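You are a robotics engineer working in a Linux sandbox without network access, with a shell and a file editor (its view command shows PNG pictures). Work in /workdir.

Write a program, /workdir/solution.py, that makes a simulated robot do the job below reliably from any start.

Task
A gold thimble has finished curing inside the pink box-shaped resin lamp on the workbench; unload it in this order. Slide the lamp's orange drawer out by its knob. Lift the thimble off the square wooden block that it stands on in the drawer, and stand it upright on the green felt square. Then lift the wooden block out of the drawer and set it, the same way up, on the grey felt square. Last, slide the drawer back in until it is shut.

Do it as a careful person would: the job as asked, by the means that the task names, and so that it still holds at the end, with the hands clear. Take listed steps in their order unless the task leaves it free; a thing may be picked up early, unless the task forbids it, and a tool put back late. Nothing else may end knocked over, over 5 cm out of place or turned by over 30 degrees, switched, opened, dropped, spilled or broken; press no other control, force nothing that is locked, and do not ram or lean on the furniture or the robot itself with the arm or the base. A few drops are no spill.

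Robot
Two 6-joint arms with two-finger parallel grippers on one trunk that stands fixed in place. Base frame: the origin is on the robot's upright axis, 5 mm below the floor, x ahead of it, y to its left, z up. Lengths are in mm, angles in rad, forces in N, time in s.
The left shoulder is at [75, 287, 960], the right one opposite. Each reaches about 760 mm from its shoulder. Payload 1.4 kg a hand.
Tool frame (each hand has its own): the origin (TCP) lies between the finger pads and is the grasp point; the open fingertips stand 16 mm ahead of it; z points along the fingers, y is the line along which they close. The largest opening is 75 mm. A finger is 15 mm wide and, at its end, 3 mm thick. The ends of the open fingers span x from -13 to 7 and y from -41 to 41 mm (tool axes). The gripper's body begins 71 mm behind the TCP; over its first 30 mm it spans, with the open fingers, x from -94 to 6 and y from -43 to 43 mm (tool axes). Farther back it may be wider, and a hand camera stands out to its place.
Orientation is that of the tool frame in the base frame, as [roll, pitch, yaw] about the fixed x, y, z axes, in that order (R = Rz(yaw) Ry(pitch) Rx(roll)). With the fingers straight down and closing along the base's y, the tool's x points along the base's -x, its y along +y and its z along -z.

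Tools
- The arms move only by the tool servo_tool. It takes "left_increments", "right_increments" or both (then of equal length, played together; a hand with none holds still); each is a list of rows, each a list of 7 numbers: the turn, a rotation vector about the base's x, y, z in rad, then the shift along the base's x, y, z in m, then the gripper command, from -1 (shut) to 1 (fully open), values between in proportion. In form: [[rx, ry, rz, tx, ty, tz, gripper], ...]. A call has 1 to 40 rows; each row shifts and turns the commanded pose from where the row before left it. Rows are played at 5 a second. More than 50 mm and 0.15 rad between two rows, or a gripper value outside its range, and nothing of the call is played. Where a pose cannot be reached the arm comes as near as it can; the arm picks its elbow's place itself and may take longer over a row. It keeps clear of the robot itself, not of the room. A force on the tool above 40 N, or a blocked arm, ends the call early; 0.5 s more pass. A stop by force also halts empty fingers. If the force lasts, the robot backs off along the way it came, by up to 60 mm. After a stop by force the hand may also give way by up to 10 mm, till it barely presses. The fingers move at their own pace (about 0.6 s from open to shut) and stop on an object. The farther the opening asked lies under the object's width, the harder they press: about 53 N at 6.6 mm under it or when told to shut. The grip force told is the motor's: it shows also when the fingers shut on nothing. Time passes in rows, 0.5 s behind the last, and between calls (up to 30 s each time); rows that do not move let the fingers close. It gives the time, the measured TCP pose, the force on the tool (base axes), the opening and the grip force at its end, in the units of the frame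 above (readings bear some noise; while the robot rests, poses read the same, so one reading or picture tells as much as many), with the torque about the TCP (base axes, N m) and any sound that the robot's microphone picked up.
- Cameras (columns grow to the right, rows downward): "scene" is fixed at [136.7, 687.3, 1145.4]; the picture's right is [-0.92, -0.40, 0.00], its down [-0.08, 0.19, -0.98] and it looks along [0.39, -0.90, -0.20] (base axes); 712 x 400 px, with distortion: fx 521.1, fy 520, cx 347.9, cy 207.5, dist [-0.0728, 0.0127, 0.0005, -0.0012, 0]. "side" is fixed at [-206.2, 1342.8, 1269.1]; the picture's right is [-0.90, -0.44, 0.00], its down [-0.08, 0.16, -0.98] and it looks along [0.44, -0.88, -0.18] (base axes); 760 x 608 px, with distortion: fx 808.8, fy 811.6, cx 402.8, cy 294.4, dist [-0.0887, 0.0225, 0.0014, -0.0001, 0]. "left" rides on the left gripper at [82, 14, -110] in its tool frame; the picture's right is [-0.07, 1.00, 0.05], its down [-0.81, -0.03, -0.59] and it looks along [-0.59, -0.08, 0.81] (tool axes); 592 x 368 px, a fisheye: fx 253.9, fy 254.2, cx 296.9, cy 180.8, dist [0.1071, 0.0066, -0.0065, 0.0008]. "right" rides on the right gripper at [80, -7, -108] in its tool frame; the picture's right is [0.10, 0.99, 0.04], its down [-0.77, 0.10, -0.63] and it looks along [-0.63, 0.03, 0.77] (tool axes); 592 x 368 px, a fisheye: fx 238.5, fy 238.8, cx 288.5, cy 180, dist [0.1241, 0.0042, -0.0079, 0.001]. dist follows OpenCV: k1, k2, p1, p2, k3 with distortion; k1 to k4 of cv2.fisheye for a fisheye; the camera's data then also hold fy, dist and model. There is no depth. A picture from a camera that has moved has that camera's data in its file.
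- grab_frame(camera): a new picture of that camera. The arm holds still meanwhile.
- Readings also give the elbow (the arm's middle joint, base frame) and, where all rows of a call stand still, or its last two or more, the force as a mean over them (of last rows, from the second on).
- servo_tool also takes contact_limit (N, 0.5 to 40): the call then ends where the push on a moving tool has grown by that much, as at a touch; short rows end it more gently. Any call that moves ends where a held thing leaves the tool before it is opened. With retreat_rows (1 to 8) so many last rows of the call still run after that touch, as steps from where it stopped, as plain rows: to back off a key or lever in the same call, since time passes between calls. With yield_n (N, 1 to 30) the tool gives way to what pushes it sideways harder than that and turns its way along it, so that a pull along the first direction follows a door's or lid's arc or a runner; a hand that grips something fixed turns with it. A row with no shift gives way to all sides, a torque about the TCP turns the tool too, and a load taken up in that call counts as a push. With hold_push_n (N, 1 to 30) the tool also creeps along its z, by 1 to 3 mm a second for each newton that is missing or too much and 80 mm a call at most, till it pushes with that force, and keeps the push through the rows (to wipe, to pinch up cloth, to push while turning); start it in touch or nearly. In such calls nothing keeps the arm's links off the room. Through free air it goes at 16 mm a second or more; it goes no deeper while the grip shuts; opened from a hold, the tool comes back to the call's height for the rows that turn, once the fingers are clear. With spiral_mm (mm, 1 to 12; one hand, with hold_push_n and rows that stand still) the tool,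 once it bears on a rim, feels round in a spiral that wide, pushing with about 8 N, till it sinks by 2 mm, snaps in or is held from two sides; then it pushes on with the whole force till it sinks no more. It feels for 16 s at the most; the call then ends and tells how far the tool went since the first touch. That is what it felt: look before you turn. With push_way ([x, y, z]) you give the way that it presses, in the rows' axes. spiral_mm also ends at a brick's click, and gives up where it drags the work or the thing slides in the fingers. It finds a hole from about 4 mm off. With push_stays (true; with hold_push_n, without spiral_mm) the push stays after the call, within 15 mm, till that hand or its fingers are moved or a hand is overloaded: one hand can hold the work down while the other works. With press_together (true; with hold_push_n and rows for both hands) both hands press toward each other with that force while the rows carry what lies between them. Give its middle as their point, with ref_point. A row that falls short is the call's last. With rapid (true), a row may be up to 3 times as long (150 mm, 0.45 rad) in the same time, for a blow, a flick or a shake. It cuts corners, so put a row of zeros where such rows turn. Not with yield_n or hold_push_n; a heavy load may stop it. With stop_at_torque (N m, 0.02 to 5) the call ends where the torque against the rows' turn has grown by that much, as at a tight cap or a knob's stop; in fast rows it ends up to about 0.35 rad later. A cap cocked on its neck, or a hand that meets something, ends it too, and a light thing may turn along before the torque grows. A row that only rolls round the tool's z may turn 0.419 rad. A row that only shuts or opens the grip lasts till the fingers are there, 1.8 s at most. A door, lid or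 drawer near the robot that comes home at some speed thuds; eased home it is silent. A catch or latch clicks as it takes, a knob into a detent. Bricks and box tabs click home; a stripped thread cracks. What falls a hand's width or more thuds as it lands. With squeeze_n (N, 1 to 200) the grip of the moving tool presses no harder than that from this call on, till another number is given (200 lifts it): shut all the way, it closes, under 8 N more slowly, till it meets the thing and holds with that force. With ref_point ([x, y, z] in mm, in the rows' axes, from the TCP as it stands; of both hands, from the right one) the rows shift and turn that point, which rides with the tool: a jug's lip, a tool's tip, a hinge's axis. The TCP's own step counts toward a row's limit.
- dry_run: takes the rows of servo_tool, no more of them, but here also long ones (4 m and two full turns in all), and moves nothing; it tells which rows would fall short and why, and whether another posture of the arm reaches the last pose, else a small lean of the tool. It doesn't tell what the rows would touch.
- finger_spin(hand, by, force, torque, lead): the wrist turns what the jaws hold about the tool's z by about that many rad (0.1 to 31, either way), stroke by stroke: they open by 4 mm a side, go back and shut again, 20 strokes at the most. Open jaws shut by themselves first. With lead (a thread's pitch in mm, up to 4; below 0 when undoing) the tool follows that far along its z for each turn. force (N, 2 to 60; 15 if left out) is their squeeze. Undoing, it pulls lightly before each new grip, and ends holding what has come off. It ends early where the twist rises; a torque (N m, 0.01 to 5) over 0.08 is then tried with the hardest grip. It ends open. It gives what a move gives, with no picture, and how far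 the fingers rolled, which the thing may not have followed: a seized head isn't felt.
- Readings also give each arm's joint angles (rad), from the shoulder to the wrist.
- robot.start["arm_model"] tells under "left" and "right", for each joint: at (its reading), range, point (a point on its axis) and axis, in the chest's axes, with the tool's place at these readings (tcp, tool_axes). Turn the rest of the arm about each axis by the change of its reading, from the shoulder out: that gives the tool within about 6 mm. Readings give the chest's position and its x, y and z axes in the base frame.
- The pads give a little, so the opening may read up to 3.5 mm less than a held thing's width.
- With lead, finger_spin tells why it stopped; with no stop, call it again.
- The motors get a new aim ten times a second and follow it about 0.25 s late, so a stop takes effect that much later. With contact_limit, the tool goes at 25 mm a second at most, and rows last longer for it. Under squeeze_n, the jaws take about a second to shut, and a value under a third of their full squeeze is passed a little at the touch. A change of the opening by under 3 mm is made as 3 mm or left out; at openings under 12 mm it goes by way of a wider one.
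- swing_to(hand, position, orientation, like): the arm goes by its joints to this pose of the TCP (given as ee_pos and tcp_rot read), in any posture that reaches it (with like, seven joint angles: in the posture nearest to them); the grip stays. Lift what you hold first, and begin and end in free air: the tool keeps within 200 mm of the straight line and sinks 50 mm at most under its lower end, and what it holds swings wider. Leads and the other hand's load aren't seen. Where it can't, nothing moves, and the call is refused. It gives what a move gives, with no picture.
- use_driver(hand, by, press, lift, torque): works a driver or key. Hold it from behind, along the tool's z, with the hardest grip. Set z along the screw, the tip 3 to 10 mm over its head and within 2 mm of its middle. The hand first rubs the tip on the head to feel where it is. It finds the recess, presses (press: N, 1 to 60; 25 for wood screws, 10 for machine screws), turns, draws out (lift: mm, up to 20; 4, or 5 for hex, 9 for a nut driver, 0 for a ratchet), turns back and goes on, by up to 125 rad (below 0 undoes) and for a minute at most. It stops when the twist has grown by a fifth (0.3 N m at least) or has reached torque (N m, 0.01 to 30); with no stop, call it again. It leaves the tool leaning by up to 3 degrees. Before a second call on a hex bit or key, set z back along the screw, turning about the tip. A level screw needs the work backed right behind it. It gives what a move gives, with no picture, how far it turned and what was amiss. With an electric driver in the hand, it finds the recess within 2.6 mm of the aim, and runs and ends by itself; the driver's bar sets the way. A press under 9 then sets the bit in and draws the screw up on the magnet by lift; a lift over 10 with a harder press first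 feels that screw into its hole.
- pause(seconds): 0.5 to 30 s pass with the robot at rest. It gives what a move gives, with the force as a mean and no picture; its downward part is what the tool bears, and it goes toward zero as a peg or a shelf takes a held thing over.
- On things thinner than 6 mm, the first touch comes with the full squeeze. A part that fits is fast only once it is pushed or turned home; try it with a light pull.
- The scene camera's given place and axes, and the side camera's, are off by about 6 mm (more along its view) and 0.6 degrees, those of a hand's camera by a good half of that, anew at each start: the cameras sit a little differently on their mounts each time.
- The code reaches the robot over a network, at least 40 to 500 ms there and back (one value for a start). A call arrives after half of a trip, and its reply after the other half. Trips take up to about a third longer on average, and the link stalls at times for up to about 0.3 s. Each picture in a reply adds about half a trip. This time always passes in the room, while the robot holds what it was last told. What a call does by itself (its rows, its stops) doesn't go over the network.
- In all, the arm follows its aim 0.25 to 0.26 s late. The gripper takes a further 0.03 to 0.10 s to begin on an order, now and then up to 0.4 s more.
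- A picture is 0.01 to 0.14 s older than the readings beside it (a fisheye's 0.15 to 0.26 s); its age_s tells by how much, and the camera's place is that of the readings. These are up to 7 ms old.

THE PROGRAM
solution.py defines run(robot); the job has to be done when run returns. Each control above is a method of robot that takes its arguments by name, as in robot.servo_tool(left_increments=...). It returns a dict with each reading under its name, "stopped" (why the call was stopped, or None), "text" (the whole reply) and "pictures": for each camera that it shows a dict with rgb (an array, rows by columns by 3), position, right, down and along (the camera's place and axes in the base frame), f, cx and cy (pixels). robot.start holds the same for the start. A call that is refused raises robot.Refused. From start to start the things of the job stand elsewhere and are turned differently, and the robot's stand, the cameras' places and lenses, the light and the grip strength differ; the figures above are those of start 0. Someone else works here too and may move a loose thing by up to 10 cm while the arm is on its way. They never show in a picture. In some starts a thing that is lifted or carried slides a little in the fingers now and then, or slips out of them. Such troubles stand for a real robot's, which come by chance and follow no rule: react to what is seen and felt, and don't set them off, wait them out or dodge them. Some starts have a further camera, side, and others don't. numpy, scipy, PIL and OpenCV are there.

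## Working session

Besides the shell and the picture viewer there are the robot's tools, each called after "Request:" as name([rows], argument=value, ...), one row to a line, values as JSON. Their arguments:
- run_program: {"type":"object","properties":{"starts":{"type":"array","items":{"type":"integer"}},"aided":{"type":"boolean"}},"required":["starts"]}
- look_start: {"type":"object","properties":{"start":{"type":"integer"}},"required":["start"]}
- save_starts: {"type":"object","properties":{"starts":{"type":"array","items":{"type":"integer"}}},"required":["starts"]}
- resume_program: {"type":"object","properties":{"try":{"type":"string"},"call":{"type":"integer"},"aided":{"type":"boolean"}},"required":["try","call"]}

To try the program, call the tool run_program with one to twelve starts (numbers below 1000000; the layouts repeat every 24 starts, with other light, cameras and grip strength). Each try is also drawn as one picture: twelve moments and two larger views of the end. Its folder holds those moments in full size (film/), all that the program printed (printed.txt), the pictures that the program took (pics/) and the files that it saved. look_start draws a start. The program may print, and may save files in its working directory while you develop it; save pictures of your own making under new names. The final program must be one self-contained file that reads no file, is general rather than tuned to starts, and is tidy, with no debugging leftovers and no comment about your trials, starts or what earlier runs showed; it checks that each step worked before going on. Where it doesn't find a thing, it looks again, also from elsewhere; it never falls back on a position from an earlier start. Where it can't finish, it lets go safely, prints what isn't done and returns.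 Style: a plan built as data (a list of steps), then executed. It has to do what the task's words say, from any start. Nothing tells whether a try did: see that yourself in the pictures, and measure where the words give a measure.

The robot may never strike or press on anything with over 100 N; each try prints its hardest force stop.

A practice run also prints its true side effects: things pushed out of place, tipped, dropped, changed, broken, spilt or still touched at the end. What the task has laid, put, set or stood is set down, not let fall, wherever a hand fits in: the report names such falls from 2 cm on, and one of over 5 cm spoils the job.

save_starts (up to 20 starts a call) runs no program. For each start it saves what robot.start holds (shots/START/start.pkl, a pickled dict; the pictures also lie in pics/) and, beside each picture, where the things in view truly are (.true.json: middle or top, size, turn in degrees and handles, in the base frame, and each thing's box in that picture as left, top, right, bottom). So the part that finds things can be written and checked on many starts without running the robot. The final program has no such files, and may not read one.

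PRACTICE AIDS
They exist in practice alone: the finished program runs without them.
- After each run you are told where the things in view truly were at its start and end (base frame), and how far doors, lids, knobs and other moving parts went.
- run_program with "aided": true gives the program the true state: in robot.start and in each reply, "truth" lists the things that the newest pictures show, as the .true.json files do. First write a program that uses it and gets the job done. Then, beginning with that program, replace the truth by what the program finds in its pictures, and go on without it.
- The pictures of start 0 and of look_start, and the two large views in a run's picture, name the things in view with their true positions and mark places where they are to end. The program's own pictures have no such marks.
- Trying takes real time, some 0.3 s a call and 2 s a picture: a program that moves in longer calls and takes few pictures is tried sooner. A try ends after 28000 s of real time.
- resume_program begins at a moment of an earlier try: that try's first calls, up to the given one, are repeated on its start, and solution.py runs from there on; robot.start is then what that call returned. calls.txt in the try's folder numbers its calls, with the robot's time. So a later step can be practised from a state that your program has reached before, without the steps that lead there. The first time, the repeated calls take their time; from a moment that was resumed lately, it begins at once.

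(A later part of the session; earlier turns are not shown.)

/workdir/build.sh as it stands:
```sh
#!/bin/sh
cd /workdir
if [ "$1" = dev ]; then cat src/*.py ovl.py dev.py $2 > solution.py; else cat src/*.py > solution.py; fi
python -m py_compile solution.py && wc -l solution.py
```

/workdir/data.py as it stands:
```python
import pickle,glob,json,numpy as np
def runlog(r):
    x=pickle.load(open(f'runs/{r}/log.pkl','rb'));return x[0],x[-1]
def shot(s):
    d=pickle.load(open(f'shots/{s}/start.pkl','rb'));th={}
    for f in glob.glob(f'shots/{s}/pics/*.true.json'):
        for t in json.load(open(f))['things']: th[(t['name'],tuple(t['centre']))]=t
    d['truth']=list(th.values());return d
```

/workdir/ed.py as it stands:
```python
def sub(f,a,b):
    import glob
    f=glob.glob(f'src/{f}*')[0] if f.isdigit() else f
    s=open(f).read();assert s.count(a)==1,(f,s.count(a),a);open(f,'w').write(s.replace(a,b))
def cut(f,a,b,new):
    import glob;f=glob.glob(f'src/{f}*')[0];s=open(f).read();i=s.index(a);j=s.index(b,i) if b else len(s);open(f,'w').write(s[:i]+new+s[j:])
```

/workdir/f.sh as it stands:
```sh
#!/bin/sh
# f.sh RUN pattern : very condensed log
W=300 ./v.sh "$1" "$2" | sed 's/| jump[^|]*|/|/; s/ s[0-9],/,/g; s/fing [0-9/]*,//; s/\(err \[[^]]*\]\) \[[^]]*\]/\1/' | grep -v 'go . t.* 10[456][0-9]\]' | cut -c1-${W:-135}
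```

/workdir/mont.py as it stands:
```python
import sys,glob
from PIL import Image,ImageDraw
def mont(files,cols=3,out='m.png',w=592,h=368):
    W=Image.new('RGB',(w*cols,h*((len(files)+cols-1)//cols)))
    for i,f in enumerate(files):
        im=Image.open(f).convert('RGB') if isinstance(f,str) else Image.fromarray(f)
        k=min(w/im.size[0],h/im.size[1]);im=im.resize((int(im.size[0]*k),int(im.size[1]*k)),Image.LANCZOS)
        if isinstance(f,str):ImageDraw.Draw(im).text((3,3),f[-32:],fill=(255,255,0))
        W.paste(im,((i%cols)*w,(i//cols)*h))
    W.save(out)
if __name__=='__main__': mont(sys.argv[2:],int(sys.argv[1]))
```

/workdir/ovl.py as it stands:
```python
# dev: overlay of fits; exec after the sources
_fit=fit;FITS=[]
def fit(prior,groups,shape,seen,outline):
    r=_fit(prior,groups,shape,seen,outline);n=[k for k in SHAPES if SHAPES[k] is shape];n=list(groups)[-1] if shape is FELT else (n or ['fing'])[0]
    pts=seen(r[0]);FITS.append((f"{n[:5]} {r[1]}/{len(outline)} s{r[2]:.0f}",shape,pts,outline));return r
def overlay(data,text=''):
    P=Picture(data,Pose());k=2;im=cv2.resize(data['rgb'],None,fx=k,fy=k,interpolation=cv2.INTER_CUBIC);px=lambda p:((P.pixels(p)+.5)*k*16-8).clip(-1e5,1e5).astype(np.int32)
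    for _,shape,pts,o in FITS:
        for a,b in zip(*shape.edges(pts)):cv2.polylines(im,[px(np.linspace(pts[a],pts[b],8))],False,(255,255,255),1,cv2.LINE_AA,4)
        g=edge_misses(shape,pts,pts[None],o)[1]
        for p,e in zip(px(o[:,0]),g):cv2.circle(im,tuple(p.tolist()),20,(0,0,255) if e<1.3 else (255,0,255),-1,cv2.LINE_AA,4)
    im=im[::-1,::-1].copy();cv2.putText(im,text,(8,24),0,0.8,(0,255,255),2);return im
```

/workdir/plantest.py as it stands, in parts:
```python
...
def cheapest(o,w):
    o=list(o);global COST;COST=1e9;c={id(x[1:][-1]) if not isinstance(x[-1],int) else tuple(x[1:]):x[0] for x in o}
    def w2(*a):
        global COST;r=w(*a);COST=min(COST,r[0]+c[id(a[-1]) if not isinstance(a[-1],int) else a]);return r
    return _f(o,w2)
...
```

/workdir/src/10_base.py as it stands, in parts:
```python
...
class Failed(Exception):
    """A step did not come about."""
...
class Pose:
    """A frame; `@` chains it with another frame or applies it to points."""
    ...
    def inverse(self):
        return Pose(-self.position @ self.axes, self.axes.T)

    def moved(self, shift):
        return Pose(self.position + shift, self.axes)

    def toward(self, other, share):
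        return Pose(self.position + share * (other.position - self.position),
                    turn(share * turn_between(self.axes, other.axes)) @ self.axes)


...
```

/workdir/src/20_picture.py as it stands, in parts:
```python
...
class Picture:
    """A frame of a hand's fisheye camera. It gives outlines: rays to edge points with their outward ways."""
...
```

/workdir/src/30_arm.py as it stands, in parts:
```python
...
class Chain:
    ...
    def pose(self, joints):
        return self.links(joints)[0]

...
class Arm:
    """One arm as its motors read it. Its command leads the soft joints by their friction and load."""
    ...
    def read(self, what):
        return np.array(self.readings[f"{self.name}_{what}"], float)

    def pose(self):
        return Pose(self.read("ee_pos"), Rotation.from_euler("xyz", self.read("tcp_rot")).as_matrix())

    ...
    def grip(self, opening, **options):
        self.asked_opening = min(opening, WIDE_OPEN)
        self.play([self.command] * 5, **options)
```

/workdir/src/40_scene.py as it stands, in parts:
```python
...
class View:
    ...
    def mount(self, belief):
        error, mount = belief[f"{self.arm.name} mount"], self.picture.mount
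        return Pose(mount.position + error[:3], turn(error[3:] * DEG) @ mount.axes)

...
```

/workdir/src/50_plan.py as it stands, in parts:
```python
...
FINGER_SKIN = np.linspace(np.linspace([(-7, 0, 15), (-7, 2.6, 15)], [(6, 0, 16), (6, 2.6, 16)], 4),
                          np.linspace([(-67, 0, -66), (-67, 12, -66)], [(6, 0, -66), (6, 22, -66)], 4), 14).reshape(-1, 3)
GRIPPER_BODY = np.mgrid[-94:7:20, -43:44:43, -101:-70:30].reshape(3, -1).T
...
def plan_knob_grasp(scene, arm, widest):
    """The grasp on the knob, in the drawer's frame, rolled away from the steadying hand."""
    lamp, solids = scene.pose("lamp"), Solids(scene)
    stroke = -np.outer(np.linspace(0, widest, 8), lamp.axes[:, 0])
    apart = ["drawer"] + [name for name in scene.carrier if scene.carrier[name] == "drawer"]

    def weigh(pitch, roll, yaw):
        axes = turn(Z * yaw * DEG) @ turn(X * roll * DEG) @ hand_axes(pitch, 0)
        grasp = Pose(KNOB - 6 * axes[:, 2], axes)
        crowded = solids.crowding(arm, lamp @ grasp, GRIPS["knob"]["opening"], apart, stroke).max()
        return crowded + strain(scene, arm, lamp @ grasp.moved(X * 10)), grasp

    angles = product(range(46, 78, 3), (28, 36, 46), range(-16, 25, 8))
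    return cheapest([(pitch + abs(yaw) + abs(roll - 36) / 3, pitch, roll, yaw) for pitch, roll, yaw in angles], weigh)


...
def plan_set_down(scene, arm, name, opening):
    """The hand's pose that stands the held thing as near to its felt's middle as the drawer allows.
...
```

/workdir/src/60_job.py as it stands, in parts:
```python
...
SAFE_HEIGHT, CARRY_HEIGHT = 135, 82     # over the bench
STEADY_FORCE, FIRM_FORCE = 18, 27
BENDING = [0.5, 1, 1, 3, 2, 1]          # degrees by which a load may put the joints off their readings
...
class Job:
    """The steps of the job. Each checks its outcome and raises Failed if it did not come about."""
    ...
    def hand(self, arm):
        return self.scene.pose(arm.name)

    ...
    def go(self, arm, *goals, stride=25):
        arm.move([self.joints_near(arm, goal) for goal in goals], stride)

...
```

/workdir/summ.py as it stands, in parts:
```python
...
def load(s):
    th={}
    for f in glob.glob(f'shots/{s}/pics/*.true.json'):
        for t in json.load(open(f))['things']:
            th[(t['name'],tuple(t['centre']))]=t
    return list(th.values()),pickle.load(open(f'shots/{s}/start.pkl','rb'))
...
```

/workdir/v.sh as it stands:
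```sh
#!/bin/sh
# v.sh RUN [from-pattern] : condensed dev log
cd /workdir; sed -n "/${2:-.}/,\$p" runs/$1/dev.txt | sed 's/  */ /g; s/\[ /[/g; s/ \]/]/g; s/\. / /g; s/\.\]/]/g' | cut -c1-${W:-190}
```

```bash
cd /workdir && cat sh2.py; python - <<'E'
import pickle,numpy as np
np.set_printoptions(linewidth=250,suppress=True,precision=1)
C,L,S=pickle.load(open('runs/016_start17/log.pkl','rb'))
n=-1
for i,(k,a,o) in enumerate(C):
    if k=='grab':n+=1;continue
    if 39<=n<=54 or 62<=n<=66:print(i,n,'%.0f'%o['time'],list(a)[0][:1],len(list(a.values())[0]),np.sum(list(a.values())[0],0)[3:6]*1000,'R',o['right_ee_pos'],o['right_ft_force'],'L',o['left_ee_pos'],o['left_ft_force'],[l for l in o['text'].split('\n') if 'sound' in l or 'click' in l or 'thud' in l])
E
python sh2.py 016_start17 50 52 53 65 raw
```

```text
# sh2.py RUN idx.. : overlays of logged looks -> m.png
import sys,glob,pickle
from mont import mont
for f in sorted(glob.glob('src/[1-4]*.py'))+['ovl.py']:exec(compile(open(f).read(),f,'exec'))
ims=[];raw='raw' in sys.argv
for a in sys.argv[1:]:
    if '_' in a:run=a;L=pickle.load(open(f'runs/{a}/log.pkl','rb'))[1]
    elif a!='raw':
        c,d,F=L[int(a)];FITS.clear()
        for n,parts,senses,pts,o in([] if raw else F):
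            s=Shape(pts);s.parts,s.senses=parts,senses;FITS.append((n,s,pts,o))
        ims.append(overlay(d,f'{run} L{a} {c}'))
mont(ims,2,w=900,h=560) if len(ims)<=4 else mont(ims,3,w=640,h=398)
92 39 128 l 2 [ 4.7  0.1 -6.5] R [378.6, -235.0, 1058.0] [2.7, 1.5, 2.0] L [658.3, -6.6, 963.5] [-1.4, 1.2, -0.5] []
93 39 128 l 1 [ -7.1   5.3 -15.1] R [378.6, -235.0, 1057.9] [3.7, 0.9, 1.4] L [658.3, -5.9, 962.3] [3.9, -1.2, 3.1] []
94 39 131 l 8 [ -87.3   44.8 -149.6] R [378.6, -235.0, 1057.9] [2.7, 0.8, 1.5] L [654.3, -3.5, 951.1] [2.4, -0.7, 18.4] []
96 40 134 r 11 [  84.4  153.9 -111.5] R [461.3, -84.2, 952.1] [-0.4, -0.3, 2.0] L [654.3, -3.6, 950.9] [0.4, -0.5, 16.3] []
98 41 136 r 3 [ 33.8  34.  -29.3] R [490.4, -50.6, 917.1] [-6.3, -3.0, 0.1] L [654.4, -3.6, 950.8] [0.3, -0.5, 17.6] []
100 42 138 r 4 [ 12.6  13.3 -15. ] R [503.3, -38.1, 902.9] [-4.8, -2.2, 1.1] L [654.4, -3.6, 950.8] [0.8, 0.2, 16.5] []
102 43 140 r 3 [ 2.8  6.1 -4.1] R [503.0, -33.0, 900.4] [-6.6, -3.5, 3.8] L [654.4, -3.6, 950.8] [0.1, -0.9, 17.7] []
103 43 142 r 5 [0. 0. 0.] R [505.1, -32.9, 898.0] [-5.7, -3.2, 0.6] L [654.5, -3.7, 950.8] [-0.4, 0.0, 17.6] []
104 43 144 r 5 [24.9 -2.5  0. ] R [523.9, -35.2, 897.5] [-10.8, -5.5, 3.3] L [654.5, -3.7, 950.7] [-0.2, 0.1, 15.9] []
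107 45 147 r 7 [39.8 -4.1  0. ] R [563.0, -39.5, 897.3] [-13.4, -4.7, 2.2] L [654.5, -3.7, 950.7] [-0.4, -0.8, 16.4] []
110 47 150 r 5 [26.3 -2.8  0. ] R [588.8, -41.7, 897.1] [-10.7, -4.3, 2.0] L [654.5, -3.7, 950.7] [-0.6, -0.3, 17.1] []
113 49 152 r 2 [11.5 -1.2  0. ] R [599.6, -42.6, 897.1] [-13.2, -5.3, 1.5] L [654.5, -3.7, 950.7] [-0.5, -0.5, 16.7] []
116 51 157 r 19 [10.8 -1.1  0. ] R [610.7, -42.7, 897.6] [-6.2, -1.9, 2.0] L [654.6, -3.7, 950.8] [-0.6, -0.2, 15.9] []
119 53 160 l 5 [-64.4  32.5 -56.1] R [610.2, -43.0, 898.1] [0.0, 0.3, -0.5] L [657.9, -5.8, 960.7] [-18.4, 8.7, -1.7] []
120 53 162 r 5 [0. 0. 0.] R [610.9, -39.2, 902.2] [-2.3, 0.4, 0.8] L [662.1, -7.7, 962.1] [-3.0, 1.9, 0.6] []
121 53 163 r 4 [-21.1 -22.1  40.1] R [591.7, -62.8, 931.0] [0.5, 1.2, -0.7] L [662.0, -7.8, 962.2] [-3.8, 1.7, -0.5] []
122 53 166 r 12 [-222.1 -177.6  116.5] R [370.5, -240.0, 1052.9] [3.9, 0.8, 4.0] L [661.8, -7.7, 962.2] [-3.5, 1.7, 0.4] []
124 54 168 l 2 [ 0.4 -0.8  2.8] R [370.6, -239.9, 1052.9] [3.1, 2.4, 2.7] L [656.3, -6.1, 962.4] [-13.7, 6.3, -1.4] []
125 54 169 l 4 [-15.6  11.5  39.2] R [370.6, -239.9, 1052.9] [3.4, 0.9, 2.4] L [636.2, 6.1, 970.2] [11.5, -4.8, 1.0] []
126 54 173 l 14 [-276.5  238.5   43.5] R [370.6, -239.9, 1052.9] [2.7, 1.0, 1.0] L [362.6, 245.8, 1027.2] [0.7, 0.7, 0.5] []
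144 62 197 r 3 [ 5.7  0.1 -5. ] R [613.6, -43.1, 898.2] [-8.6, -3.0, 0.7] L [665.2, -5.4, 951.6] [-3.7, 1.6, 15.4] []
145 62 199 r 5 [0. 0. 0.] R [613.4, -43.3, 898.0] [-6.6, -2.0, 0.5] L [665.2, -5.4, 951.6] [-3.4, 1.7, 16.3] []
146 62 203 r 16 [ 9.2 -0.5  0. ] R [617.8, -44.0, 897.6] [-9.0, -4.8, 3.2] L [665.1, -5.4, 951.4] [-3.6, 1.9, 16.6] []
149 64 207 r 10 [ 5.4 -0.3  0. ] R [620.5, -43.9, 897.3] [-13.0, -5.7, 3.4] L [665.1, -5.3, 951.3] [-3.9, 1.5, 16.5] []
152 66 209 r 5 [0. 0. 0.] R [622.3, -43.3, 897.1] [-8.3, -3.2, 0.8] L [665.0, -5.3, 951.2] [-3.6, 1.6, 16.0] []
153 66 211 r 4 [-32.3 -14.5  32.1] R [601.6, -56.1, 924.4] [6.0, 2.6, -1.0] L [665.0, -5.3, 951.2] [-4.1, 1.4, 15.3] []
154 66 215 r 16 [-222.2 -180.1  124.8] R [379.7, -238.5, 1053.3] [6.1, 1.2, 3.7] L [664.9, -5.3, 951.0] [-3.4, 2.0, 16.4] []
155 66 217 l 9 [ 95.9 -48.5 178.2] R [379.8, -238.3, 1053.3] [2.6, 0.0, 2.1] L [671.7, -8.0, 963.0] [-7.6, 3.8, -1.7] []
156 66 219 l 4 [-11.    9.7  37.3] R [379.8, -238.3, 1053.3] [3.3, 0.7, 1.7] L [658.3, 0.4, 992.3] [0.8, -1.7, -2.0] []
```

View /workdir/m.png

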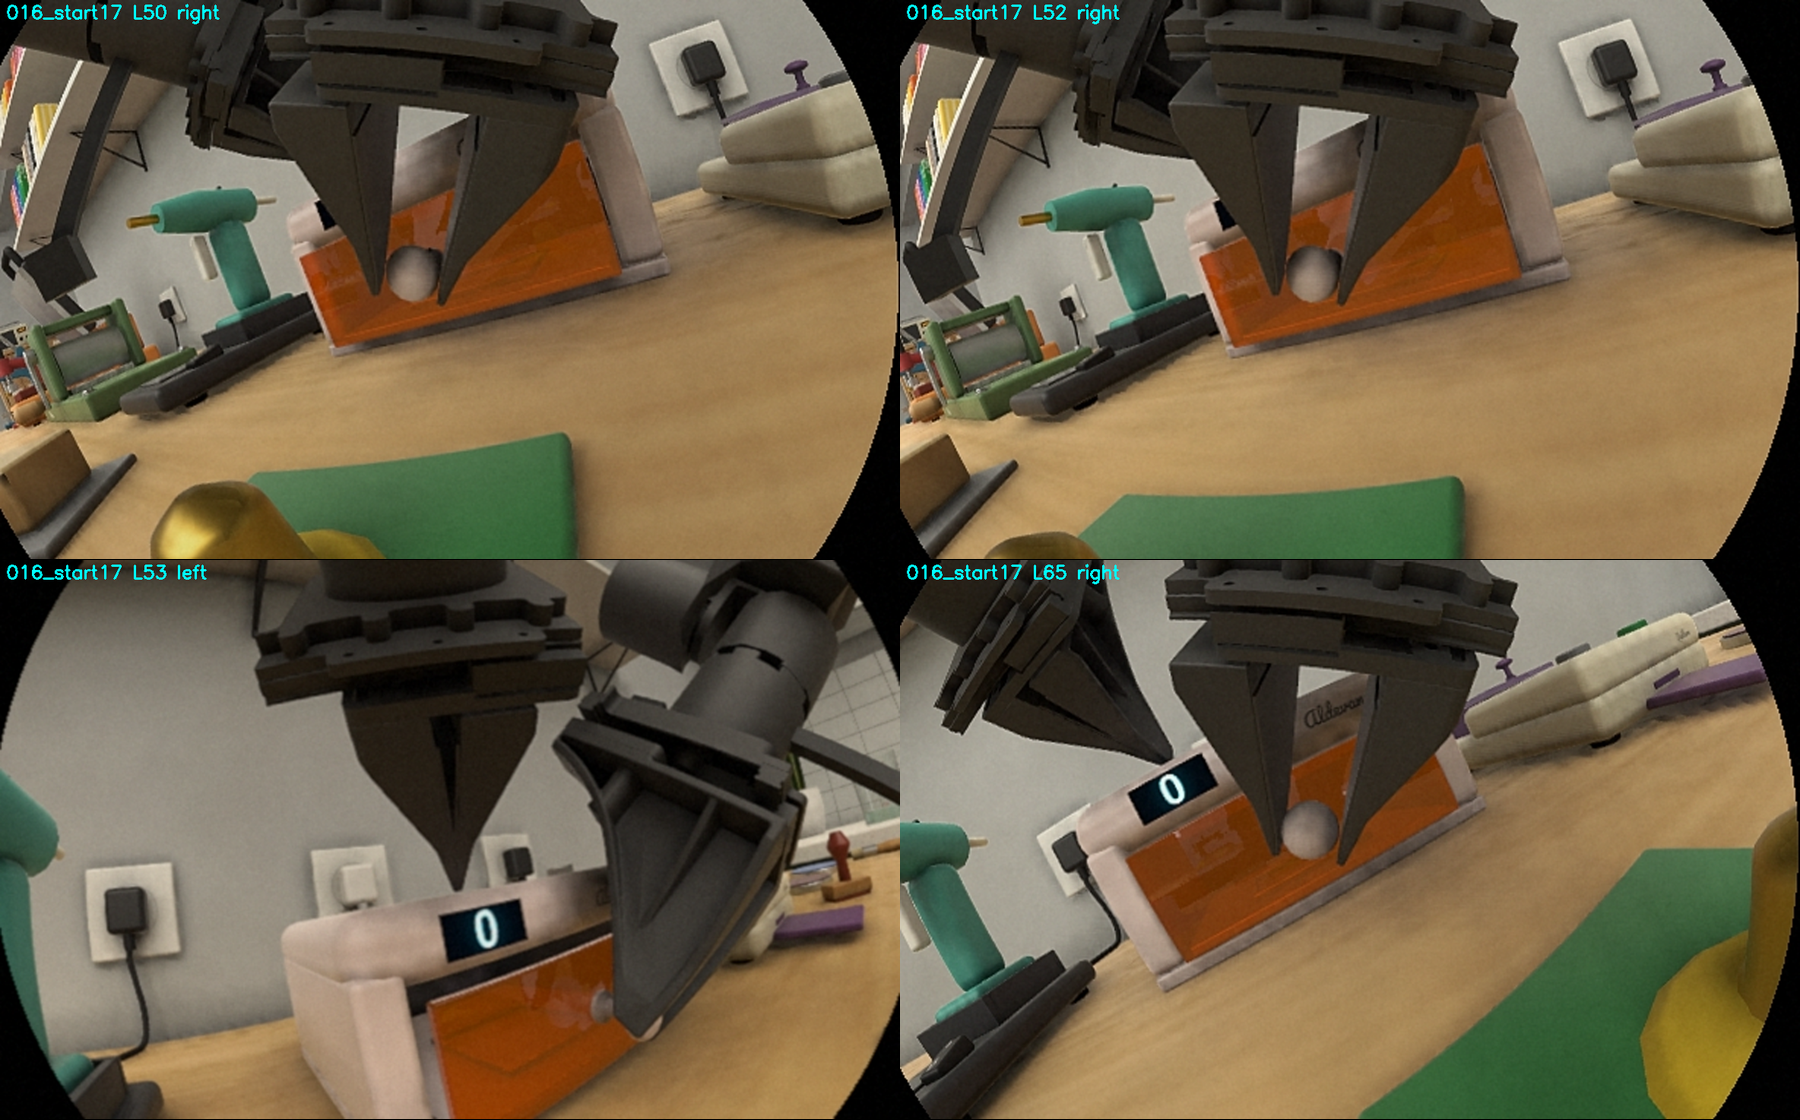

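```bash
cd /workdir; grep -l "arm was blocked" runs/*/printed.txt runs/*/dev.txt 2>/dev/null; cat > k2.py <<'E'
import pickle,glob
for f in sorted(glob.glob('src/[1-5]*.py')):exec(compile(open(f).read(),f,'exec'))
np.set_printoptions(linewidth=250,suppress=True,precision=1)
C,L,S=pickle.load(open('runs/016_start17/log.pkl','rb'))
a=Arm(None,'right',dict(S));mount=Picture(S['pictures']['right'],a.pose()).mount
for i in (43,44,50,52,65):
    cp,ca,T,_,_=S['cams'][i];hand=Pose(*T['drawer']).inverse()@Pose(cp,ca)@mount.inverse()
    for w in (40,22):
        f=FINGER_SKIN+Y*w/2;p=hand@np.vstack([f,f*(1,-1,1)]);print(i,w,'tcp',hand.position,'most fwd below 92',p[p[:,2]<92][p[p[:,2]<92][:,0].argmax()],'below 60',p[p[:,2]<60][:,0].max(),'body',(hand@GRIPPER_BODY)[(hand@GRIPPER_BODY)[:,0].argmax()])
E
python k2.py
```

```text
runs/015_start100/dev.txt
runs/016_start17/dev.txt
43 40 tcp [-8.3 -7.7 42.6] most fwd below 92 [ 14.5 -57.8  85.8] below 60 13.91426565792424 body [ 36.  -88.8 127.4]
43 22 tcp [-8.3 -7.7 42.6] most fwd below 92 [ 11.3 -50.4  90. ] below 60 10.743323337667587 body [ 36.  -88.8 127.4]
44 40 tcp [-6.8 -3.  37.5] most fwd below 92 [ 18.3 -57.2  86.3] below 60 16.470582629036713 body [ 41.2 -83.6 120.8]
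44 22 tcp [-6.8 -3.  37.5] most fwd below 92 [ 15.2 -49.9  90.5] below 60 13.310810287567733 body [ 41.2 -83.6 120.8]
50 40 tcp [-6.7 -3.4 37.6] most fwd below 92 [ 19.5 -57.3  86.2] below 60 17.147373764236963 body [ 42.9 -83.3 120.5]
50 22 tcp [-6.7 -3.4 37.6] most fwd below 92 [ 16.3 -50.   90.4] below 60 13.924368315234236 body [ 42.9 -83.3 120.5]
52 40 tcp [-6.8 -3.3 37.7] most fwd below 92 [ 18.5 -56.8  87.2] below 60 16.67584459510524 body [ 41.4 -82.7 122. ]
52 22 tcp [-6.8 -3.3 37.7] most fwd below 92 [ 15.3 -49.5  91.3] below 60 13.44979600354332 body [ 41.4 -82.7 122. ]
65 40 tcp [-4.7  2.6 36.6] most fwd below 92 [16.4 19.1 44.8] below 60 16.40634035906124 body [  3.4 -32.7 156.7]
65 22 tcp [-4.7  2.6 36.6] most fwd below 92 [14.3 12.  39.6] below 60 14.275791385096522 body [  3.4 -32.7 156.7]
```

```bash
cd /workdir && python - <<'E'
from ed import *
sub('50','np.linspace([(-67, 0, -66), (-67, 12, -66)]','np.linspace([(-85, 0, -66), (-85, 20, -66)]')
E
python plantest.py | cut -c1-200 | awk '{print}' | sed 's/\[-*0\. *-*0\.\]//g; s/cr0//g; s/  */ /g'; W=150 ./f.sh 016_start26 'Done: slide the drawer out' | sed '/Done: stand/q'
```

```text
0 100 63/-28 | thi r 51/31 -> [-1. -0.] 46/20 c5 | blo l 48/0 -> 48/-14 c0 | knob 56/30 c46 cam48 0.8s
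1 100 48/-28 | thi r 39/26 -> 39/10 c0 | blo l 39/0 -> 39/-24 c0 | knob 56/30 c46 cam49 0.2s
2 100 63/-28 | thi r 36/26 -> 36/8 c0 | blo r 36/0 -> [0. 6.] 36/64 c12 | knob 56/30 c46 cam45 0.6s
3 100 60/-28 | thi r 39/24 -> 39/20 c0 | blo r 42/-0 -> 42/40 c0 | knob 56/30 c46 cam45 0.4s
4 100 69/-28 | thi r 36/26 -> 36/2 c0 | blo r 36/0 -> [-8. 8.] 36/33 c12 | knob 56/30 c46 cam46 0.6s
5 100 57/-28 | thi l 42/-27 -> 42/-48 c0 | blo l 42/-0 -> 42/-16 c0 | knob 61/27 c57 cam39 0.6s
6 100 54/-28 | thi r 48/28 -> 48/11 c0 | blo l 45/-0 -> 45/-10 c0 | knob 56/30 c46 cam45 0.4s
7 100 60/-28 | thi r 51/31 -> [-1. -0.] 46/19 c5 | blo l 45/-0 -> 45/-15 c0 | knob 56/30 c46 cam44 0.6s
8 100 60/-28 | thi r 48/23 -> 48/20 c0 | blo l 51/0 -> [-1. 0.] 46/-7 c5 | knob 56/30 c46 cam49 0.8s
9 100 66/-28 | thi r 42/26 -> [-3. -1.] 42/39 c5 | blo r 45/0 -> 45/46 c0 | knob 52/16 c57 cam50 0.8s
10 100 57/-28 | thi l 42/-27 -> 42/-42 c0 | blo l 45/-0 -> 45/-1 c0 | knob 61/27 c57 cam38 0.5s
11 100 66/-28 | thi r 60/22 -> [-3. -0.] 45/11 c15 | blo l 54/-0 cr22 -> [-1. 0.] 49/-12 c5 | knob 65/29 c55 cam35 2.9s
12 100 72/-28 | thi r 51/22 -> [-1. -0.] 46/6 c5 | blo r 51/0 -> [-8. 3.] 51/4 c13 | knob 56/30 c46 cam46 1.4s
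13 100 48/-28 | thi r 45/33 -> 45/17 c0 | blo l 36/0 -> 36/-6 c0 | knob 56/30 c46 cam45 0.2s
14 100 66/-28 | thi r 51/25 -> [-1. -0.] 46/19 c5 | blo l 51/-12 cr66 -> [-1. 0.] 46/-9 c5 | knob 56/30 c46 cam43 2.0s
15 100 72/-28 | thi r 42/27 -> 42/15 c0 | blo r 45/0 -> 45/43 c0 | knob 56/30 c46 cam46 0.6s
16 88 57/-28 | thi r 48/24 -> [-9. -8.] 48/28 c12 | blo l 51/-0 -> 51/-8 c0 | knob 52/16 c62 cam47 1.8s
17 100 57/-28 | thi r 36/31 -> [-2. -6.] 36/14 cr1 c8 | blo r 39/-0 -> 39/43 c0 | knob 55/38 c157 cam39 1.1s
18 100 57/-28 | thi r 45/32 -> 45/23 c0 | blo l 45/0 -> 45/-10 c0 | knob 56/30 c46 cam44 0.3s
19 88 60/-28 | thi l 51/-32 -> [-22. -0.] 46/0 c30 | blo l 51/-6 cr28 -> [-1. 0.] 46/-10 c5 | knob 56/30 c46 cam43 3.8s
20 100 54/-28 | thi r 36/26 -> 36/13 c0 | blo r 36/0 -> 36/48 c0 | knob 56/30 c46 cam47 0.2s
21 88 69/-28 | thi r 48/29 -> 48/20 c0 | blo r 51/-0 -> [-21. -0.] 51/2 c26 | knob 56/30 c49 cam43 1.8s
22 100 57/-28 | thi l 45/-28 -> [ 1. -1.] 50/-43 cr24 c29 | blo l 45/-0 -> 45/-18 c0 | knob 58/27 c49 cam39 1.7s
23 100 57/-28 | thi r 48/29 -> 48/12 c0 | blo l 45/0 -> 45/-22 c0 | knob 56/30 c46 cam45 0.4s
Done: slide the drawer out
 go r t68 [530 -120 997] pitch 33 yaw 21 err [-0.9 0.3 -0.8] F [-9.4 -4.3 -5] w 40.2
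 go r t69 [530 -120 985] pitch 33 yaw 21 err [-0.1 -1.1 -1.6] F [11.1 4.2 3.9] w 40.2
 L19 r |  drawe 127/212, grey 103/103, lamp 25/27, thimb 38/38, block 33/34 s4 B0.42 | slide 99.1 lamp [602.7 -88.4 -2.7]
 go r t71 [560 -110 945] pitch 33 yaw 21 err [-1.2 -0.5 -1.4] F [-10.8 -3.9 -4.1] w 40.2
 L20 r |  drawe 219/266, grey 115/117, lamp 37/39, thimb 48/48, block 38/46 s2 B0.37 | slide 99.8 lamp [607.2 -84.7 -2.5]
 go r t74 [568 -109 917] pitch 33 yaw 21 err [0.2 -0.7 0] F [5.2 1.5 2.4] w 40.2
 L21 r |  drawe 262/336, grey 98/100, lamp 33/38, thimb 52/52, block 33/38 s1 B0.30 | slide 100.6 lamp [607 -85.5 -2.6]
 go r t76 [569 -109 909] pitch 33 yaw 21 err [-0.9 -0 -2.5] F [-8.7 -2.2 -2.5] w 40.2
 grip r (0,) None 16.4 moved [0.1 -0.5 0.2]
 !! stopped in row 6 (right hand): the held thing left the tool; the commanded pose is now the measured one {}
Trouble with 'stand the thimble on the green felt': stopped in row 6 (right hand): the held thing left the tool; the commanded pose is now the measure
 grip r (0,) None 0.1 moved [0 0 0]
 grip r (np.float64(19.4),) None 0.0 moved [-0.1 0.2 0]
 go r t88 [549 -116 985] pitch 32 yaw 21 err [-0.1 -0.1 -2.4] F [2.5 0.9 -0.9] w 19.1
 L22 r |  drawe 90/96, green 78/78, grey 47/47, block 26/28 s0 B0.33 | slide 100.5 lamp [607 -85.6 -2.7]
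 L23 l |  drawe 53/56, green 38/41, grey 50/157, grey 3/157, lamp 9/12 s0 B0.14 | slide 101.7 lamp [607 -85.7 -2.6]
 go r t96 [549 -116 944] pitch 22 yaw 22 err [1.3 1.1 5.3] F [-6.2 -2.3 -0.7] w 74.5
 L24 r |  drawe 204/224, grey 107/125, lamp 32/34, block 48/64 s1 B0.43 | slide 101.0 lamp [608.2 -83.7 -2.5]
 guess thimble 0 0.75 up 0.75 [576.5 -87.4 36.2]
 go r t100 [547 -115 948] pitch 21 yaw 5 err [-1.6 0.2 -2.2] F [-7.4 -3.9 -3] w 74.5
 L25 r |  drawe 234/285, grey 113/115, lamp 21/24, block 51/58 s3 B0.42 | slide 101.3 lamp [608.1 -84.6 -2.6]
 guess thimble 0 0.76 up 0.76 [576.3 -86.6 36]
 go r t104 [546 -115 949] pitch 21 yaw 41 err [-0.1 0.1 -3.4] F [-6.1 -2.4 -3.9] w 74.5
 L26 r |  drawe 88/128, grey 82/110, lamp 23/24, block 58/61 s2 B0.43 | slide 101.1 lamp [608.4 -83.6 -2.7]
 guess thimble 0 0.79 up 0.79 [577.7 -88.1 35.8]
 go r t110 [524 -125 999] pitch 33 yaw 22 err [0.4 1.3 0.4] F [-5 -1.4 -1.7] w 41.7
 go r t112 [525 -125 986] pitch 33 yaw 22 err [-1.1 -0.7 -2.6] F [4.6 2.5 1.9] w 41.7
 L27 r |  drawe 184/213, grey 96/99, lamp 24/24, thimb 37/37, block 34/35 s0 B0.39 | slide 100.6 lamp [608.4 -84.9 -2.7]
 go r t114 [557 -114 946] pitch 32 yaw 21 err [-2.1 0.3 -1.4] F [-7.9 -3.3 -2] w 41.7
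 L28 r |  drawe 237/270, grey 110/112, lamp 33/34, thimb 47/47, block 39/41 s1 B0.37 | slide 100.8 lamp [608.9 -84.7 -2.7]
 go r t117 [564 -110 917] pitch 32 yaw 21 err [-1.3 0.3 -0.4] F [0.6 0.1 2] w 41.7
 L29 r |  drawe 249/325, grey 99/102, lamp 36/41, thimb 37/37, block 29/34 s0 B0.32 | slide 101.4 lamp [608.2 -84.9 -2.6]
 go r t119 [565 -109 909] pitch 32 yaw 22 err [-1 0.4 -3] F [6.4 2.5 1.3] w 41.7
 grip r (0,) None 16.9 moved [0 0.2 -0.2]
 go r t124 [556 -108 951] pitch 32 yaw 22 err [-0.1 1.1 -2.1] F [-0.5 -0.8 -2.2] w 17.9
 L30 r | drawe 214/250, grey 113/114, thimb 15/16, block 60/63 s0 B0.39 | slide 101.3 lamp [608.7 -84.6 -2.5]
 est thimble right [570 -84.6 78.2] tilt 1 true None
 go r t129 [381 -258 952] pitch 33 yaw 8 err [-0.6 2 0.1] F [-1.9 -0.6 -1.4] w 17.9
 L31 r | drawe 97/99, green 158/158, grey 56/57, thimb 30/30 s1 B0.25 | slide 101.2 lamp [609 -84.8 -2.3]
 est thimble right [402.1 -244.3 83.8] tilt 3 true None
 go r t132 [380 -260 900] pitch 31 yaw 6 err [-0.4 0.8 -0.8] F [0.9 -0.7 3.3] w 17.9
 L32 r | drawe 88/89, green 182/183, grey 43/56, lamp 11/15, thimb 25/46 s0 B0.23 | slide 101.2 lamp [609.1 -84.4 -2.4]
 est thimble right [402.8 -247.8 31] tilt 1 true None
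 go r t135 [378 -258 871] pitch 30 yaw 7 err [1.1 0.6 1.8] F [-0.2 0 2.6] w 17.9
 L33 r | drawe 81/81, green 134/153, grey 37/51, lamp 9/13, thimb 13/17 s0 B0.22 | slide 101.1 lamp [609.4 -83.6 -2.4]
 est thimble right [403.1 -245.2 5.4] tilt 0 true None
 grip r (np.float64(31.9),) None 0.1 moved [-0.2 0 -0.5]
 go r t140 [371 -257 912] pitch 31 yaw 7 err [-1.5 1 -1.3] F [1.3 -1.3 -2.2] w 32.0
 L34 r |  drawe 70/70, green 157/161, grey 46/56, thimb 26/38 s0 B0.22 | slide 101.2 lamp [609.1 -84 -2.5]
 est thimble bench [404 -244.7 5] tilt 1 true None
 L35 r |  drawe 94/98, green 84/84, grey 46/47, thimb 4/14, block 28/29 s0 B0.41 | slide 101.3 lamp [608.7 -84.1 -2.5]
Done: stand the thimble on the green felt
```

```bash
cd /workdir && python - <<'E'
from ed import *
sub('50','''    angles = product(range(46, 78, 3), (28, 36, 46), range(-16, 25, 8))
    return cheapest([(pitch + abs(yaw) + abs(roll - 36) / 3, pitch, roll, yaw) for pitch, roll, yaw in angles], weigh)''','''    return cheapest([(abs(pitch - 46) + abs(roll - 36) / 3 + abs(yaw), pitch, roll, yaw)
                     for pitch, roll, yaw in product(range(37, 78, 3), (28, 36, 46), range(-16, 17, 8))], weigh)''')
E
python plantest.py | sed 's/|.*| knob/knob/' | tr '\n' ';'; grep -n "blocked" -B6 runs/015_start100/dev.txt | cut -c1-200 | head -20
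```

```text
0 100 63/-28 knob 56/30 c0 cam48 0.8s;1 100 48/-28 knob 56/30 c0 cam49 0.2s;2 100 63/-28 knob 56/30 c0 cam45 0.5s;3 100 60/-28 knob 56/30 c0 cam45 0.3s;4 100 69/-28 knob 56/30 c0 cam46 0.5s;5 100 57/-28 knob 61/27 c11 cam39 0.6s;6 100 54/-28 knob 56/30 c0 cam45 0.3s;7 100 60/-28 knob 56/30 c0 cam44 0.5s;8 100 60/-28 knob 56/30 c0 cam49 0.7s;9 100 66/-28 knob 52/16 c11 cam50 0.7s;10 100 57/-28 knob 61/27 c11 cam38 0.5s;11 100 66/-28 knob 65/29 c9 cam35 2.8s;12 100 72/-28 knob 56/30 c0 cam46 1.3s;13 100 48/-28 knob 56/30 c0 cam45 0.2s;14 100 66/-28 knob 56/30 c0 cam43 1.9s;15 100 72/-28 knob 56/30 c0 cam46 0.5s;16 88 57/-28 knob 52/16 c16 cam47 1.7s;17 100 57/-28 knob 50/35 c69 cam52 1.0s;18 100 57/-28 knob 56/30 c0 cam44 0.3s;19 88 60/-28 knob 56/30 c0 cam43 3.4s;20 100 54/-28 knob 56/30 c0 cam47 0.1s;21 88 69/-28 knob 54/32 c3 cam49 1.6s;22 100 57/-28 knob 58/27 c3 cam39 1.5s;23 100 57/-28 knob 56/30 c0 cam45 0.3s;120-  press l [ -0.  -0. -27.] moved [-3.   2.  -5.9] [ 0.8  0.9 -0.1] F [ 6.2 -2.5 19.3]
121-  L40 r | drawe 42/178 s5, drawe 42/178 s5, drawe 42/178 s5, drawe 124/178 s3, block 0/63 s2 | jump drawe 6.5 | slide 43.5 lamp [622.4 -92.6   0. ]
122-  press l [ -0.  -0. -27.] moved [ 0.  -0.1  0. ] [0. 0. 0.] F [ 6.2  0.7 17.9]
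123-  L41 r | drawe 133/196 s15, block 0/120 s0 | jump drawe 2.0 | slide 18.8 lamp [618.5 -88.8   7.4]
124-  L42 r | drawe 131/191 s3, block 0/36 s0 | jump drawe 2.1 | slide 9.1 lamp [618.8 -89.2  10.4]
125-  L43 r | drawe 132/183 s1, block 6/53 s8 | jump drawe 1.0 | slide 6.0 lamp [619.1 -89.7  11.6]
126:   !! stopped in row 7 (left hand): the arm was blocked; the commanded pose is now the measured one {}
```

```bash
cd /workdir && python - <<'E'
from ed import *
sub('60','STEADY_FORCE, FIRM_FORCE = 18, 27','STEADY_FORCE, FIRM_FORCE = 18, 22')
E
cat > drop.py <<'E'

# deliberate drops (dev only)
DROPS={'thimble':[0.5],'block':[0.5]}
_place=Job.place
def place(J,name):
    if DROPS[name]:
        S=J.scene;arm=S.arms[S.carrier[name]];share=DROPS[name].pop(0)
        goal=plan_set_down(S,arm,name,60).moved(Z*76)
        J.go(arm,J.hand(arm).toward(goal,share),stride=18)
        arm.asked_opening=min(75,arm.read('grip_width')+8);J.go(arm,J.hand(arm).toward(goal,0.4),stride=12);arm.grip(arm.asked_opening);arm.grip(0)
        raise Failed('DROPPED ON PURPOSE')
    _place(J,name)
Job.place=place
E
./build.sh dev drop.py
```

```text
1330 solution.py
```

Request:
run_program(starts=[17,1,6], aided=true)

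```text
start 17: the program ran to its end; ended at 115 s after 87 calls; force stops 0; side effects: thimble tipped; thimble was dropped, not set down; print block was dragged, not carried; picture: runs/017_start17/film.png
truly, at the start (base frame, mm): resin lamp tray middle [680.0, -50.0, 874.0], slid to 0.0 (shut 0.0, open 105.0); thimble middle [686.0, -51.0, 904.0], turned -95.0 degrees; felt patch middle [492.0, -56.0, 858.0], turned -86.0 degrees; printing block middle [686.0, -51.0, 880.0], turned -95.0 degrees; felt patch middle [483.0, 98.0, 858.0], turned -48.0 degrees; resin pendant middle [405.0, -63.0, 859.0], turned -95.0 degrees; resin pendant middle [399.0, 3.0, 859.0], turned -126.0 degrees; felt flower middle [432.0, 199.0, 858.0], turned -93.0 degrees; tape cassette middle [428.0, -341.0, 863.0], turned -88.0 degrees; chipboard tag middle [402.0, -415.0, 857.0], turned -92.0 degrees; wooden tag middle [467.0, 322.0, 858.0], turned -37.0 degrees; label printer text key middle [630.0, -232.0, 907.0], slid to -0.0 (shut 0.0, open 3.0); rubber stamp middle [541.0, -405.0, 890.0], turned -153.0 degrees; label printer print key middle [624.0, -302.0, 907.0], slid to -0.0 (shut 0.0, open 3.0); resin lamp start key middle [671.0, -100.0, 947.0], slid to -0.0 (shut 0.0, open 3.0); glue gun dock power switch middle [631.0, 144.0, 880.0], turned to -10.0 degrees (shut -10.0, open 10.0)
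truly, at the end (base frame, mm): resin lamp tray middle [578.0, -42.0, 874.0], slid to 102.3 (shut 0.0, open 105.0); thimble middle [572.0, -166.0, 863.0], turned 133.0 degrees; felt patch middle [492.0, -56.0, 858.0], turned -86.0 degrees; printing block middle [584.0, -43.0, 880.0], turned -95.0 degrees; felt patch middle [483.0, 98.0, 858.0], turned -48.0 degrees; felt flower middle [432.0, 199.0, 858.0], turned -93.0 degrees; tape cassette middle [428.0, -341.0, 863.0], turned -88.0 degrees; wooden tag middle [467.0, 322.0, 858.0], turned -37.0 degrees; chipboard tag middle [402.0, -415.0, 857.0], turned -92.0 degrees; resin pendant middle [405.0, -63.0, 859.0], turned -95.0 degrees; rubber stamp middle [541.0, -405.0, 890.0], turned -153.0 degrees; label printer print key middle [624.0, -302.0, 907.0], slid to -0.0 (shut 0.0, open 3.0); label printer text key middle [630.0, -232.0, 907.0], slid to -0.0 (shut 0.0, open 3.0); resin pendant middle [399.0, 3.0, 859.0], turned -126.0 degrees; glue gun dock power switch middle [631.0, 144.0, 880.0], turned to -10.0 degrees (shut -10.0, open 10.0); glue gun trigger middle [684.0, 170.0, 955.0], slid to -0.0 (shut 0.0, open 9.0)
truly, parts that move: resin lamp tray slides from 0 (shut) to 105 (open) mm: 0 at the start, 0 to 102.4 on the way, 102.3 at the end; label printer text key slides from 0 (shut) to 3 (open) mm: -0 at the start, -0 to -0 on the way, -0 at the end; label printer print key slides from 0 (shut) to 3 (open) mm: -0 at the start, -0 to -0 on the way, -0 at the end; resin lamp start key slides from 0 (shut) to 3 (open) mm: -0 at the start, -0 to -0 on the way, -0 at the end; glue gun dock power switch turns from -10 (shut) to 10 (open) degrees: -10 at the start, -10 to -10 on the way, -10 at the end; glue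 gun trigger slides from 0 (shut) to 9 (open) mm: -0 at the start, -0 to -0 on the way, -0 at the end; label printer lid turns from 0 (shut) to 100 (open) degrees: -0 at the start, -0 to -0 on the way, -0 at the end

start 1: the program ran to its end; ended at 115 s after 87 calls; force stops 0; side effects: thimble tipped; thimble was dropped, not set down; print block was dragged, not carried; picture: runs/017_start1/film.png
truly, at the start (base frame, mm): resin lamp tray middle [666.0, 16.0, 878.0], slid to 0.0 (shut 0.0, open 105.0); felt patch middle [455.0, -229.0, 862.0], turned -167.0 degrees; printing block middle [672.0, 16.0, 884.0], turned -85.0 degrees; felt patch middle [424.0, 137.0, 862.0], turned 164.0 degrees; resin pendant middle [388.0, -54.0, 863.0], turned -68.0 degrees; leather patch middle [343.0, 570.0, 861.0], turned -85.0 degrees; resin pendant middle [402.0, 18.0, 863.0], turned -103.0 degrees; embosser crank middle [479.0, 572.0, 918.0], turned to 0.0 degrees (shut 0.0, open 1080.0); leather patch middle [335.0, 660.0, 861.0], turned -85.0 degrees; wooden tag middle [426.0, 284.0, 862.0], turned -141.0 degrees; tape cassette middle [490.0, -343.0, 867.0], turned -54.0 degrees; felt flower middle [370.0, 205.0, 862.0], turned -88.0 degrees; embosser roller middle [573.0, 580.0, 933.0], turned to 0.0 degrees (shut 0.0, open 360.0); chipboard tag middle [422.0, -433.0, 861.0], turned -96.0 degrees; label printer text key middle [648.0, -171.0, 911.0], slid to -0.0 (shut 0.0, open 3.0); embosser bed middle [566.0, 655.0, 895.0], slid to 0.0 (shut 0.0, open 200.0)
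truly, at the end (base frame, mm): resin lamp tray middle [564.0, 7.0, 878.0], slid to 102.9 (shut 0.0, open 105.0); thimble middle [515.0, -169.0, 867.0], turned 48.0 degrees; felt patch middle [455.0, -229.0, 862.0], turned -167.0 degrees; printing block middle [571.0, 8.0, 884.0], turned -85.0 degrees; felt patch middle [424.0, 137.0, 862.0], turned 164.0 degrees; felt flower middle [370.0, 205.0, 862.0], turned -88.0 degrees; wooden tag middle [426.0, 284.0, 862.0], turned -141.0 degrees; tape cassette middle [490.0, -343.0, 867.0], turned -54.0 degrees; resin pendant middle [388.0, -54.0, 863.0], turned -68.0 degrees; chipboard tag middle [422.0, -433.0, 861.0], turned -96.0 degrees; glue gun dock power switch middle [585.0, 200.0, 884.0], turned to -10.0 degrees (shut -10.0, open 10.0); glue gun trigger middle [633.0, 234.0, 959.0], slid to -0.0 (shut 0.0, open 9.0); resin pendant middle [402.0, 18.0, 863.0], turned -103.0 degrees; rubber stamp middle [527.0, -439.0, 894.0], turned -108.0 degrees; glue gun middle [658.0, 236.0, 948.0], turned -85.0 degrees; label printer print key middle [654.0, -241.0, 911.0], slid to -0.0 (shut 0.0, open 3.0)
truly, parts that move: resin lamp tray slides from 0 (shut) to 105 (open) mm: 0 at the start, 0 to 103 on the way, 102.9 at the end; embosser crank turns from 0 (shut) to 1080 (open) degrees: 0 at the start, 0 to 0 on the way, 0 at the end; embosser roller turns from 0 (shut) to 360 (open) degrees: 0 at the start, 0 to 0 on the way, 0 at the end; label printer text key slides from 0 (shut) to 3 (open) mm: -0 at the start, -0 to -0 on the way, -0 at the end; embosser bed slides from 0 (shut) to 200 (open) mm: 0 at the start, 0 to 0 on the way, 0 at the end; glue gun dock power switch turns from -10 (shut) to 10 (open) degrees: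 -10 at the start, -10 to -10 on the way, -10 at the end; glue gun trigger slides from 0 (shut) to 9 (open) mm: -0 at the start, -0 to -0 on the way, -0 at the end; label printer print key slides from 0 (shut) to 3 (open) mm: -0 at the start, -0 to -0 on the way, -0 at the end

start 6: the program ran to its end; ended at 328 s after 194 calls; force stops 0; side effects: thimble tipped; print block was dragged, not carried; picture: runs/017_start6/film.png
truly, at the start (base frame, mm): resin lamp tray middle [706.0, 33.0, 869.0], slid to 0.0 (shut 0.0, open 105.0); felt patch middle [431.0, -229.0, 853.0], turned -12.0 degrees; felt patch middle [522.0, 219.0, 853.0], turned -90.0 degrees; felt flower middle [409.0, 246.0, 853.0], turned -83.0 degrees; resin pendant middle [423.0, -29.0, 854.0], turned -76.0 degrees; resin pendant middle [419.0, 41.0, 854.0], turned -94.0 degrees; wooden tag middle [394.0, 387.0, 853.0], turned -140.0 degrees; glue gun dock power switch middle [631.0, 219.0, 875.0], turned to -10.0 degrees (shut -10.0, open 10.0); glue gun trigger middle [679.0, 252.0, 950.0], slid to -0.0 (shut 0.0, open 9.0); glue gun dock middle [674.0, 252.0, 870.0], turned -87.0 degrees; chipboard tag middle [499.0, -408.0, 852.0], turned -120.0 degrees; glue gun middle [704.0, 253.0, 939.0], turned -87.0 degrees; tape cassette middle [600.0, -305.0, 858.0], turned -105.0 degrees; label printer text key middle [682.0, -154.0, 902.0], slid to -0.0 (shut 0.0, open 3.0)
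truly, at the end (base frame, mm): resin lamp tray middle [603.0, 28.0, 869.0], slid to 102.4 (shut 0.0, open 105.0); thimble middle [432.0, -225.0, 863.0], turned -3.0 degrees; felt patch middle [432.0, -229.0, 853.0], turned -12.0 degrees; printing block middle [611.0, 27.0, 875.0], turned -87.0 degrees; felt patch middle [522.0, 219.0, 853.0], turned -90.0 degrees; felt flower middle [409.0, 246.0, 853.0], turned -83.0 degrees; wooden tag middle [394.0, 387.0, 853.0], turned -140.0 degrees; resin pendant middle [419.0, 41.0, 854.0], turned -94.0 degrees; chipboard tag middle [499.0, -408.0, 852.0], turned -120.0 degrees; glue gun dock power switch middle [631.0, 219.0, 875.0], turned to -10.0 degrees (shut -10.0, open 10.0); tape cassette middle [600.0, -305.0, 858.0], turned -105.0 degrees; resin pendant middle [423.0, -29.0, 854.0], turned -76.0 degrees; glue gun trigger middle [679.0, 252.0, 950.0], slid to -0.0 (shut 0.0, open 9.0); rubber stamp middle [572.0, -436.0, 885.0], turned -102.0 degrees; glue gun middle [704.0, 253.0, 939.0], turned -87.0 degrees; glue gun dock middle [674.0, 252.0, 870.0], turned -87.0 degrees
truly, parts that move: resin lamp tray slides from 0 (shut) to 105 (open) mm: 0 at the start, 0 to 102.4 on the way, 102.4 at the end; glue gun dock power switch turns from -10 (shut) to 10 (open) degrees: -10 at the start, -10 to -10 on the way, -10 at the end; glue gun trigger slides from 0 (shut) to 9 (open) mm: -0 at the start, -0 to -0 on the way, -0 at the end; label printer text key slides from 0 (shut) to 3 (open) mm: -0 at the start, -0 to -0 on the way, -0 at the end; embosser crank turns from 0 (shut) to 1080 (open) degrees: 0 at the start, 0 to 0 on the way, 0 at the end; label printer print key slides from 0 (shut) to 3 (open) mm: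 -0 at the start, -0 to -0 on the way, -0 at the end; resin lamp start key slides from 0 (shut) to 3 (open) mm: -0 at the start, -0 to -0 on the way, -0 at the end; label printer lid turns from 0 (shut) to 100 (open) degrees: -0 at the start, -0 to -0 on the way, -0 at the end
```

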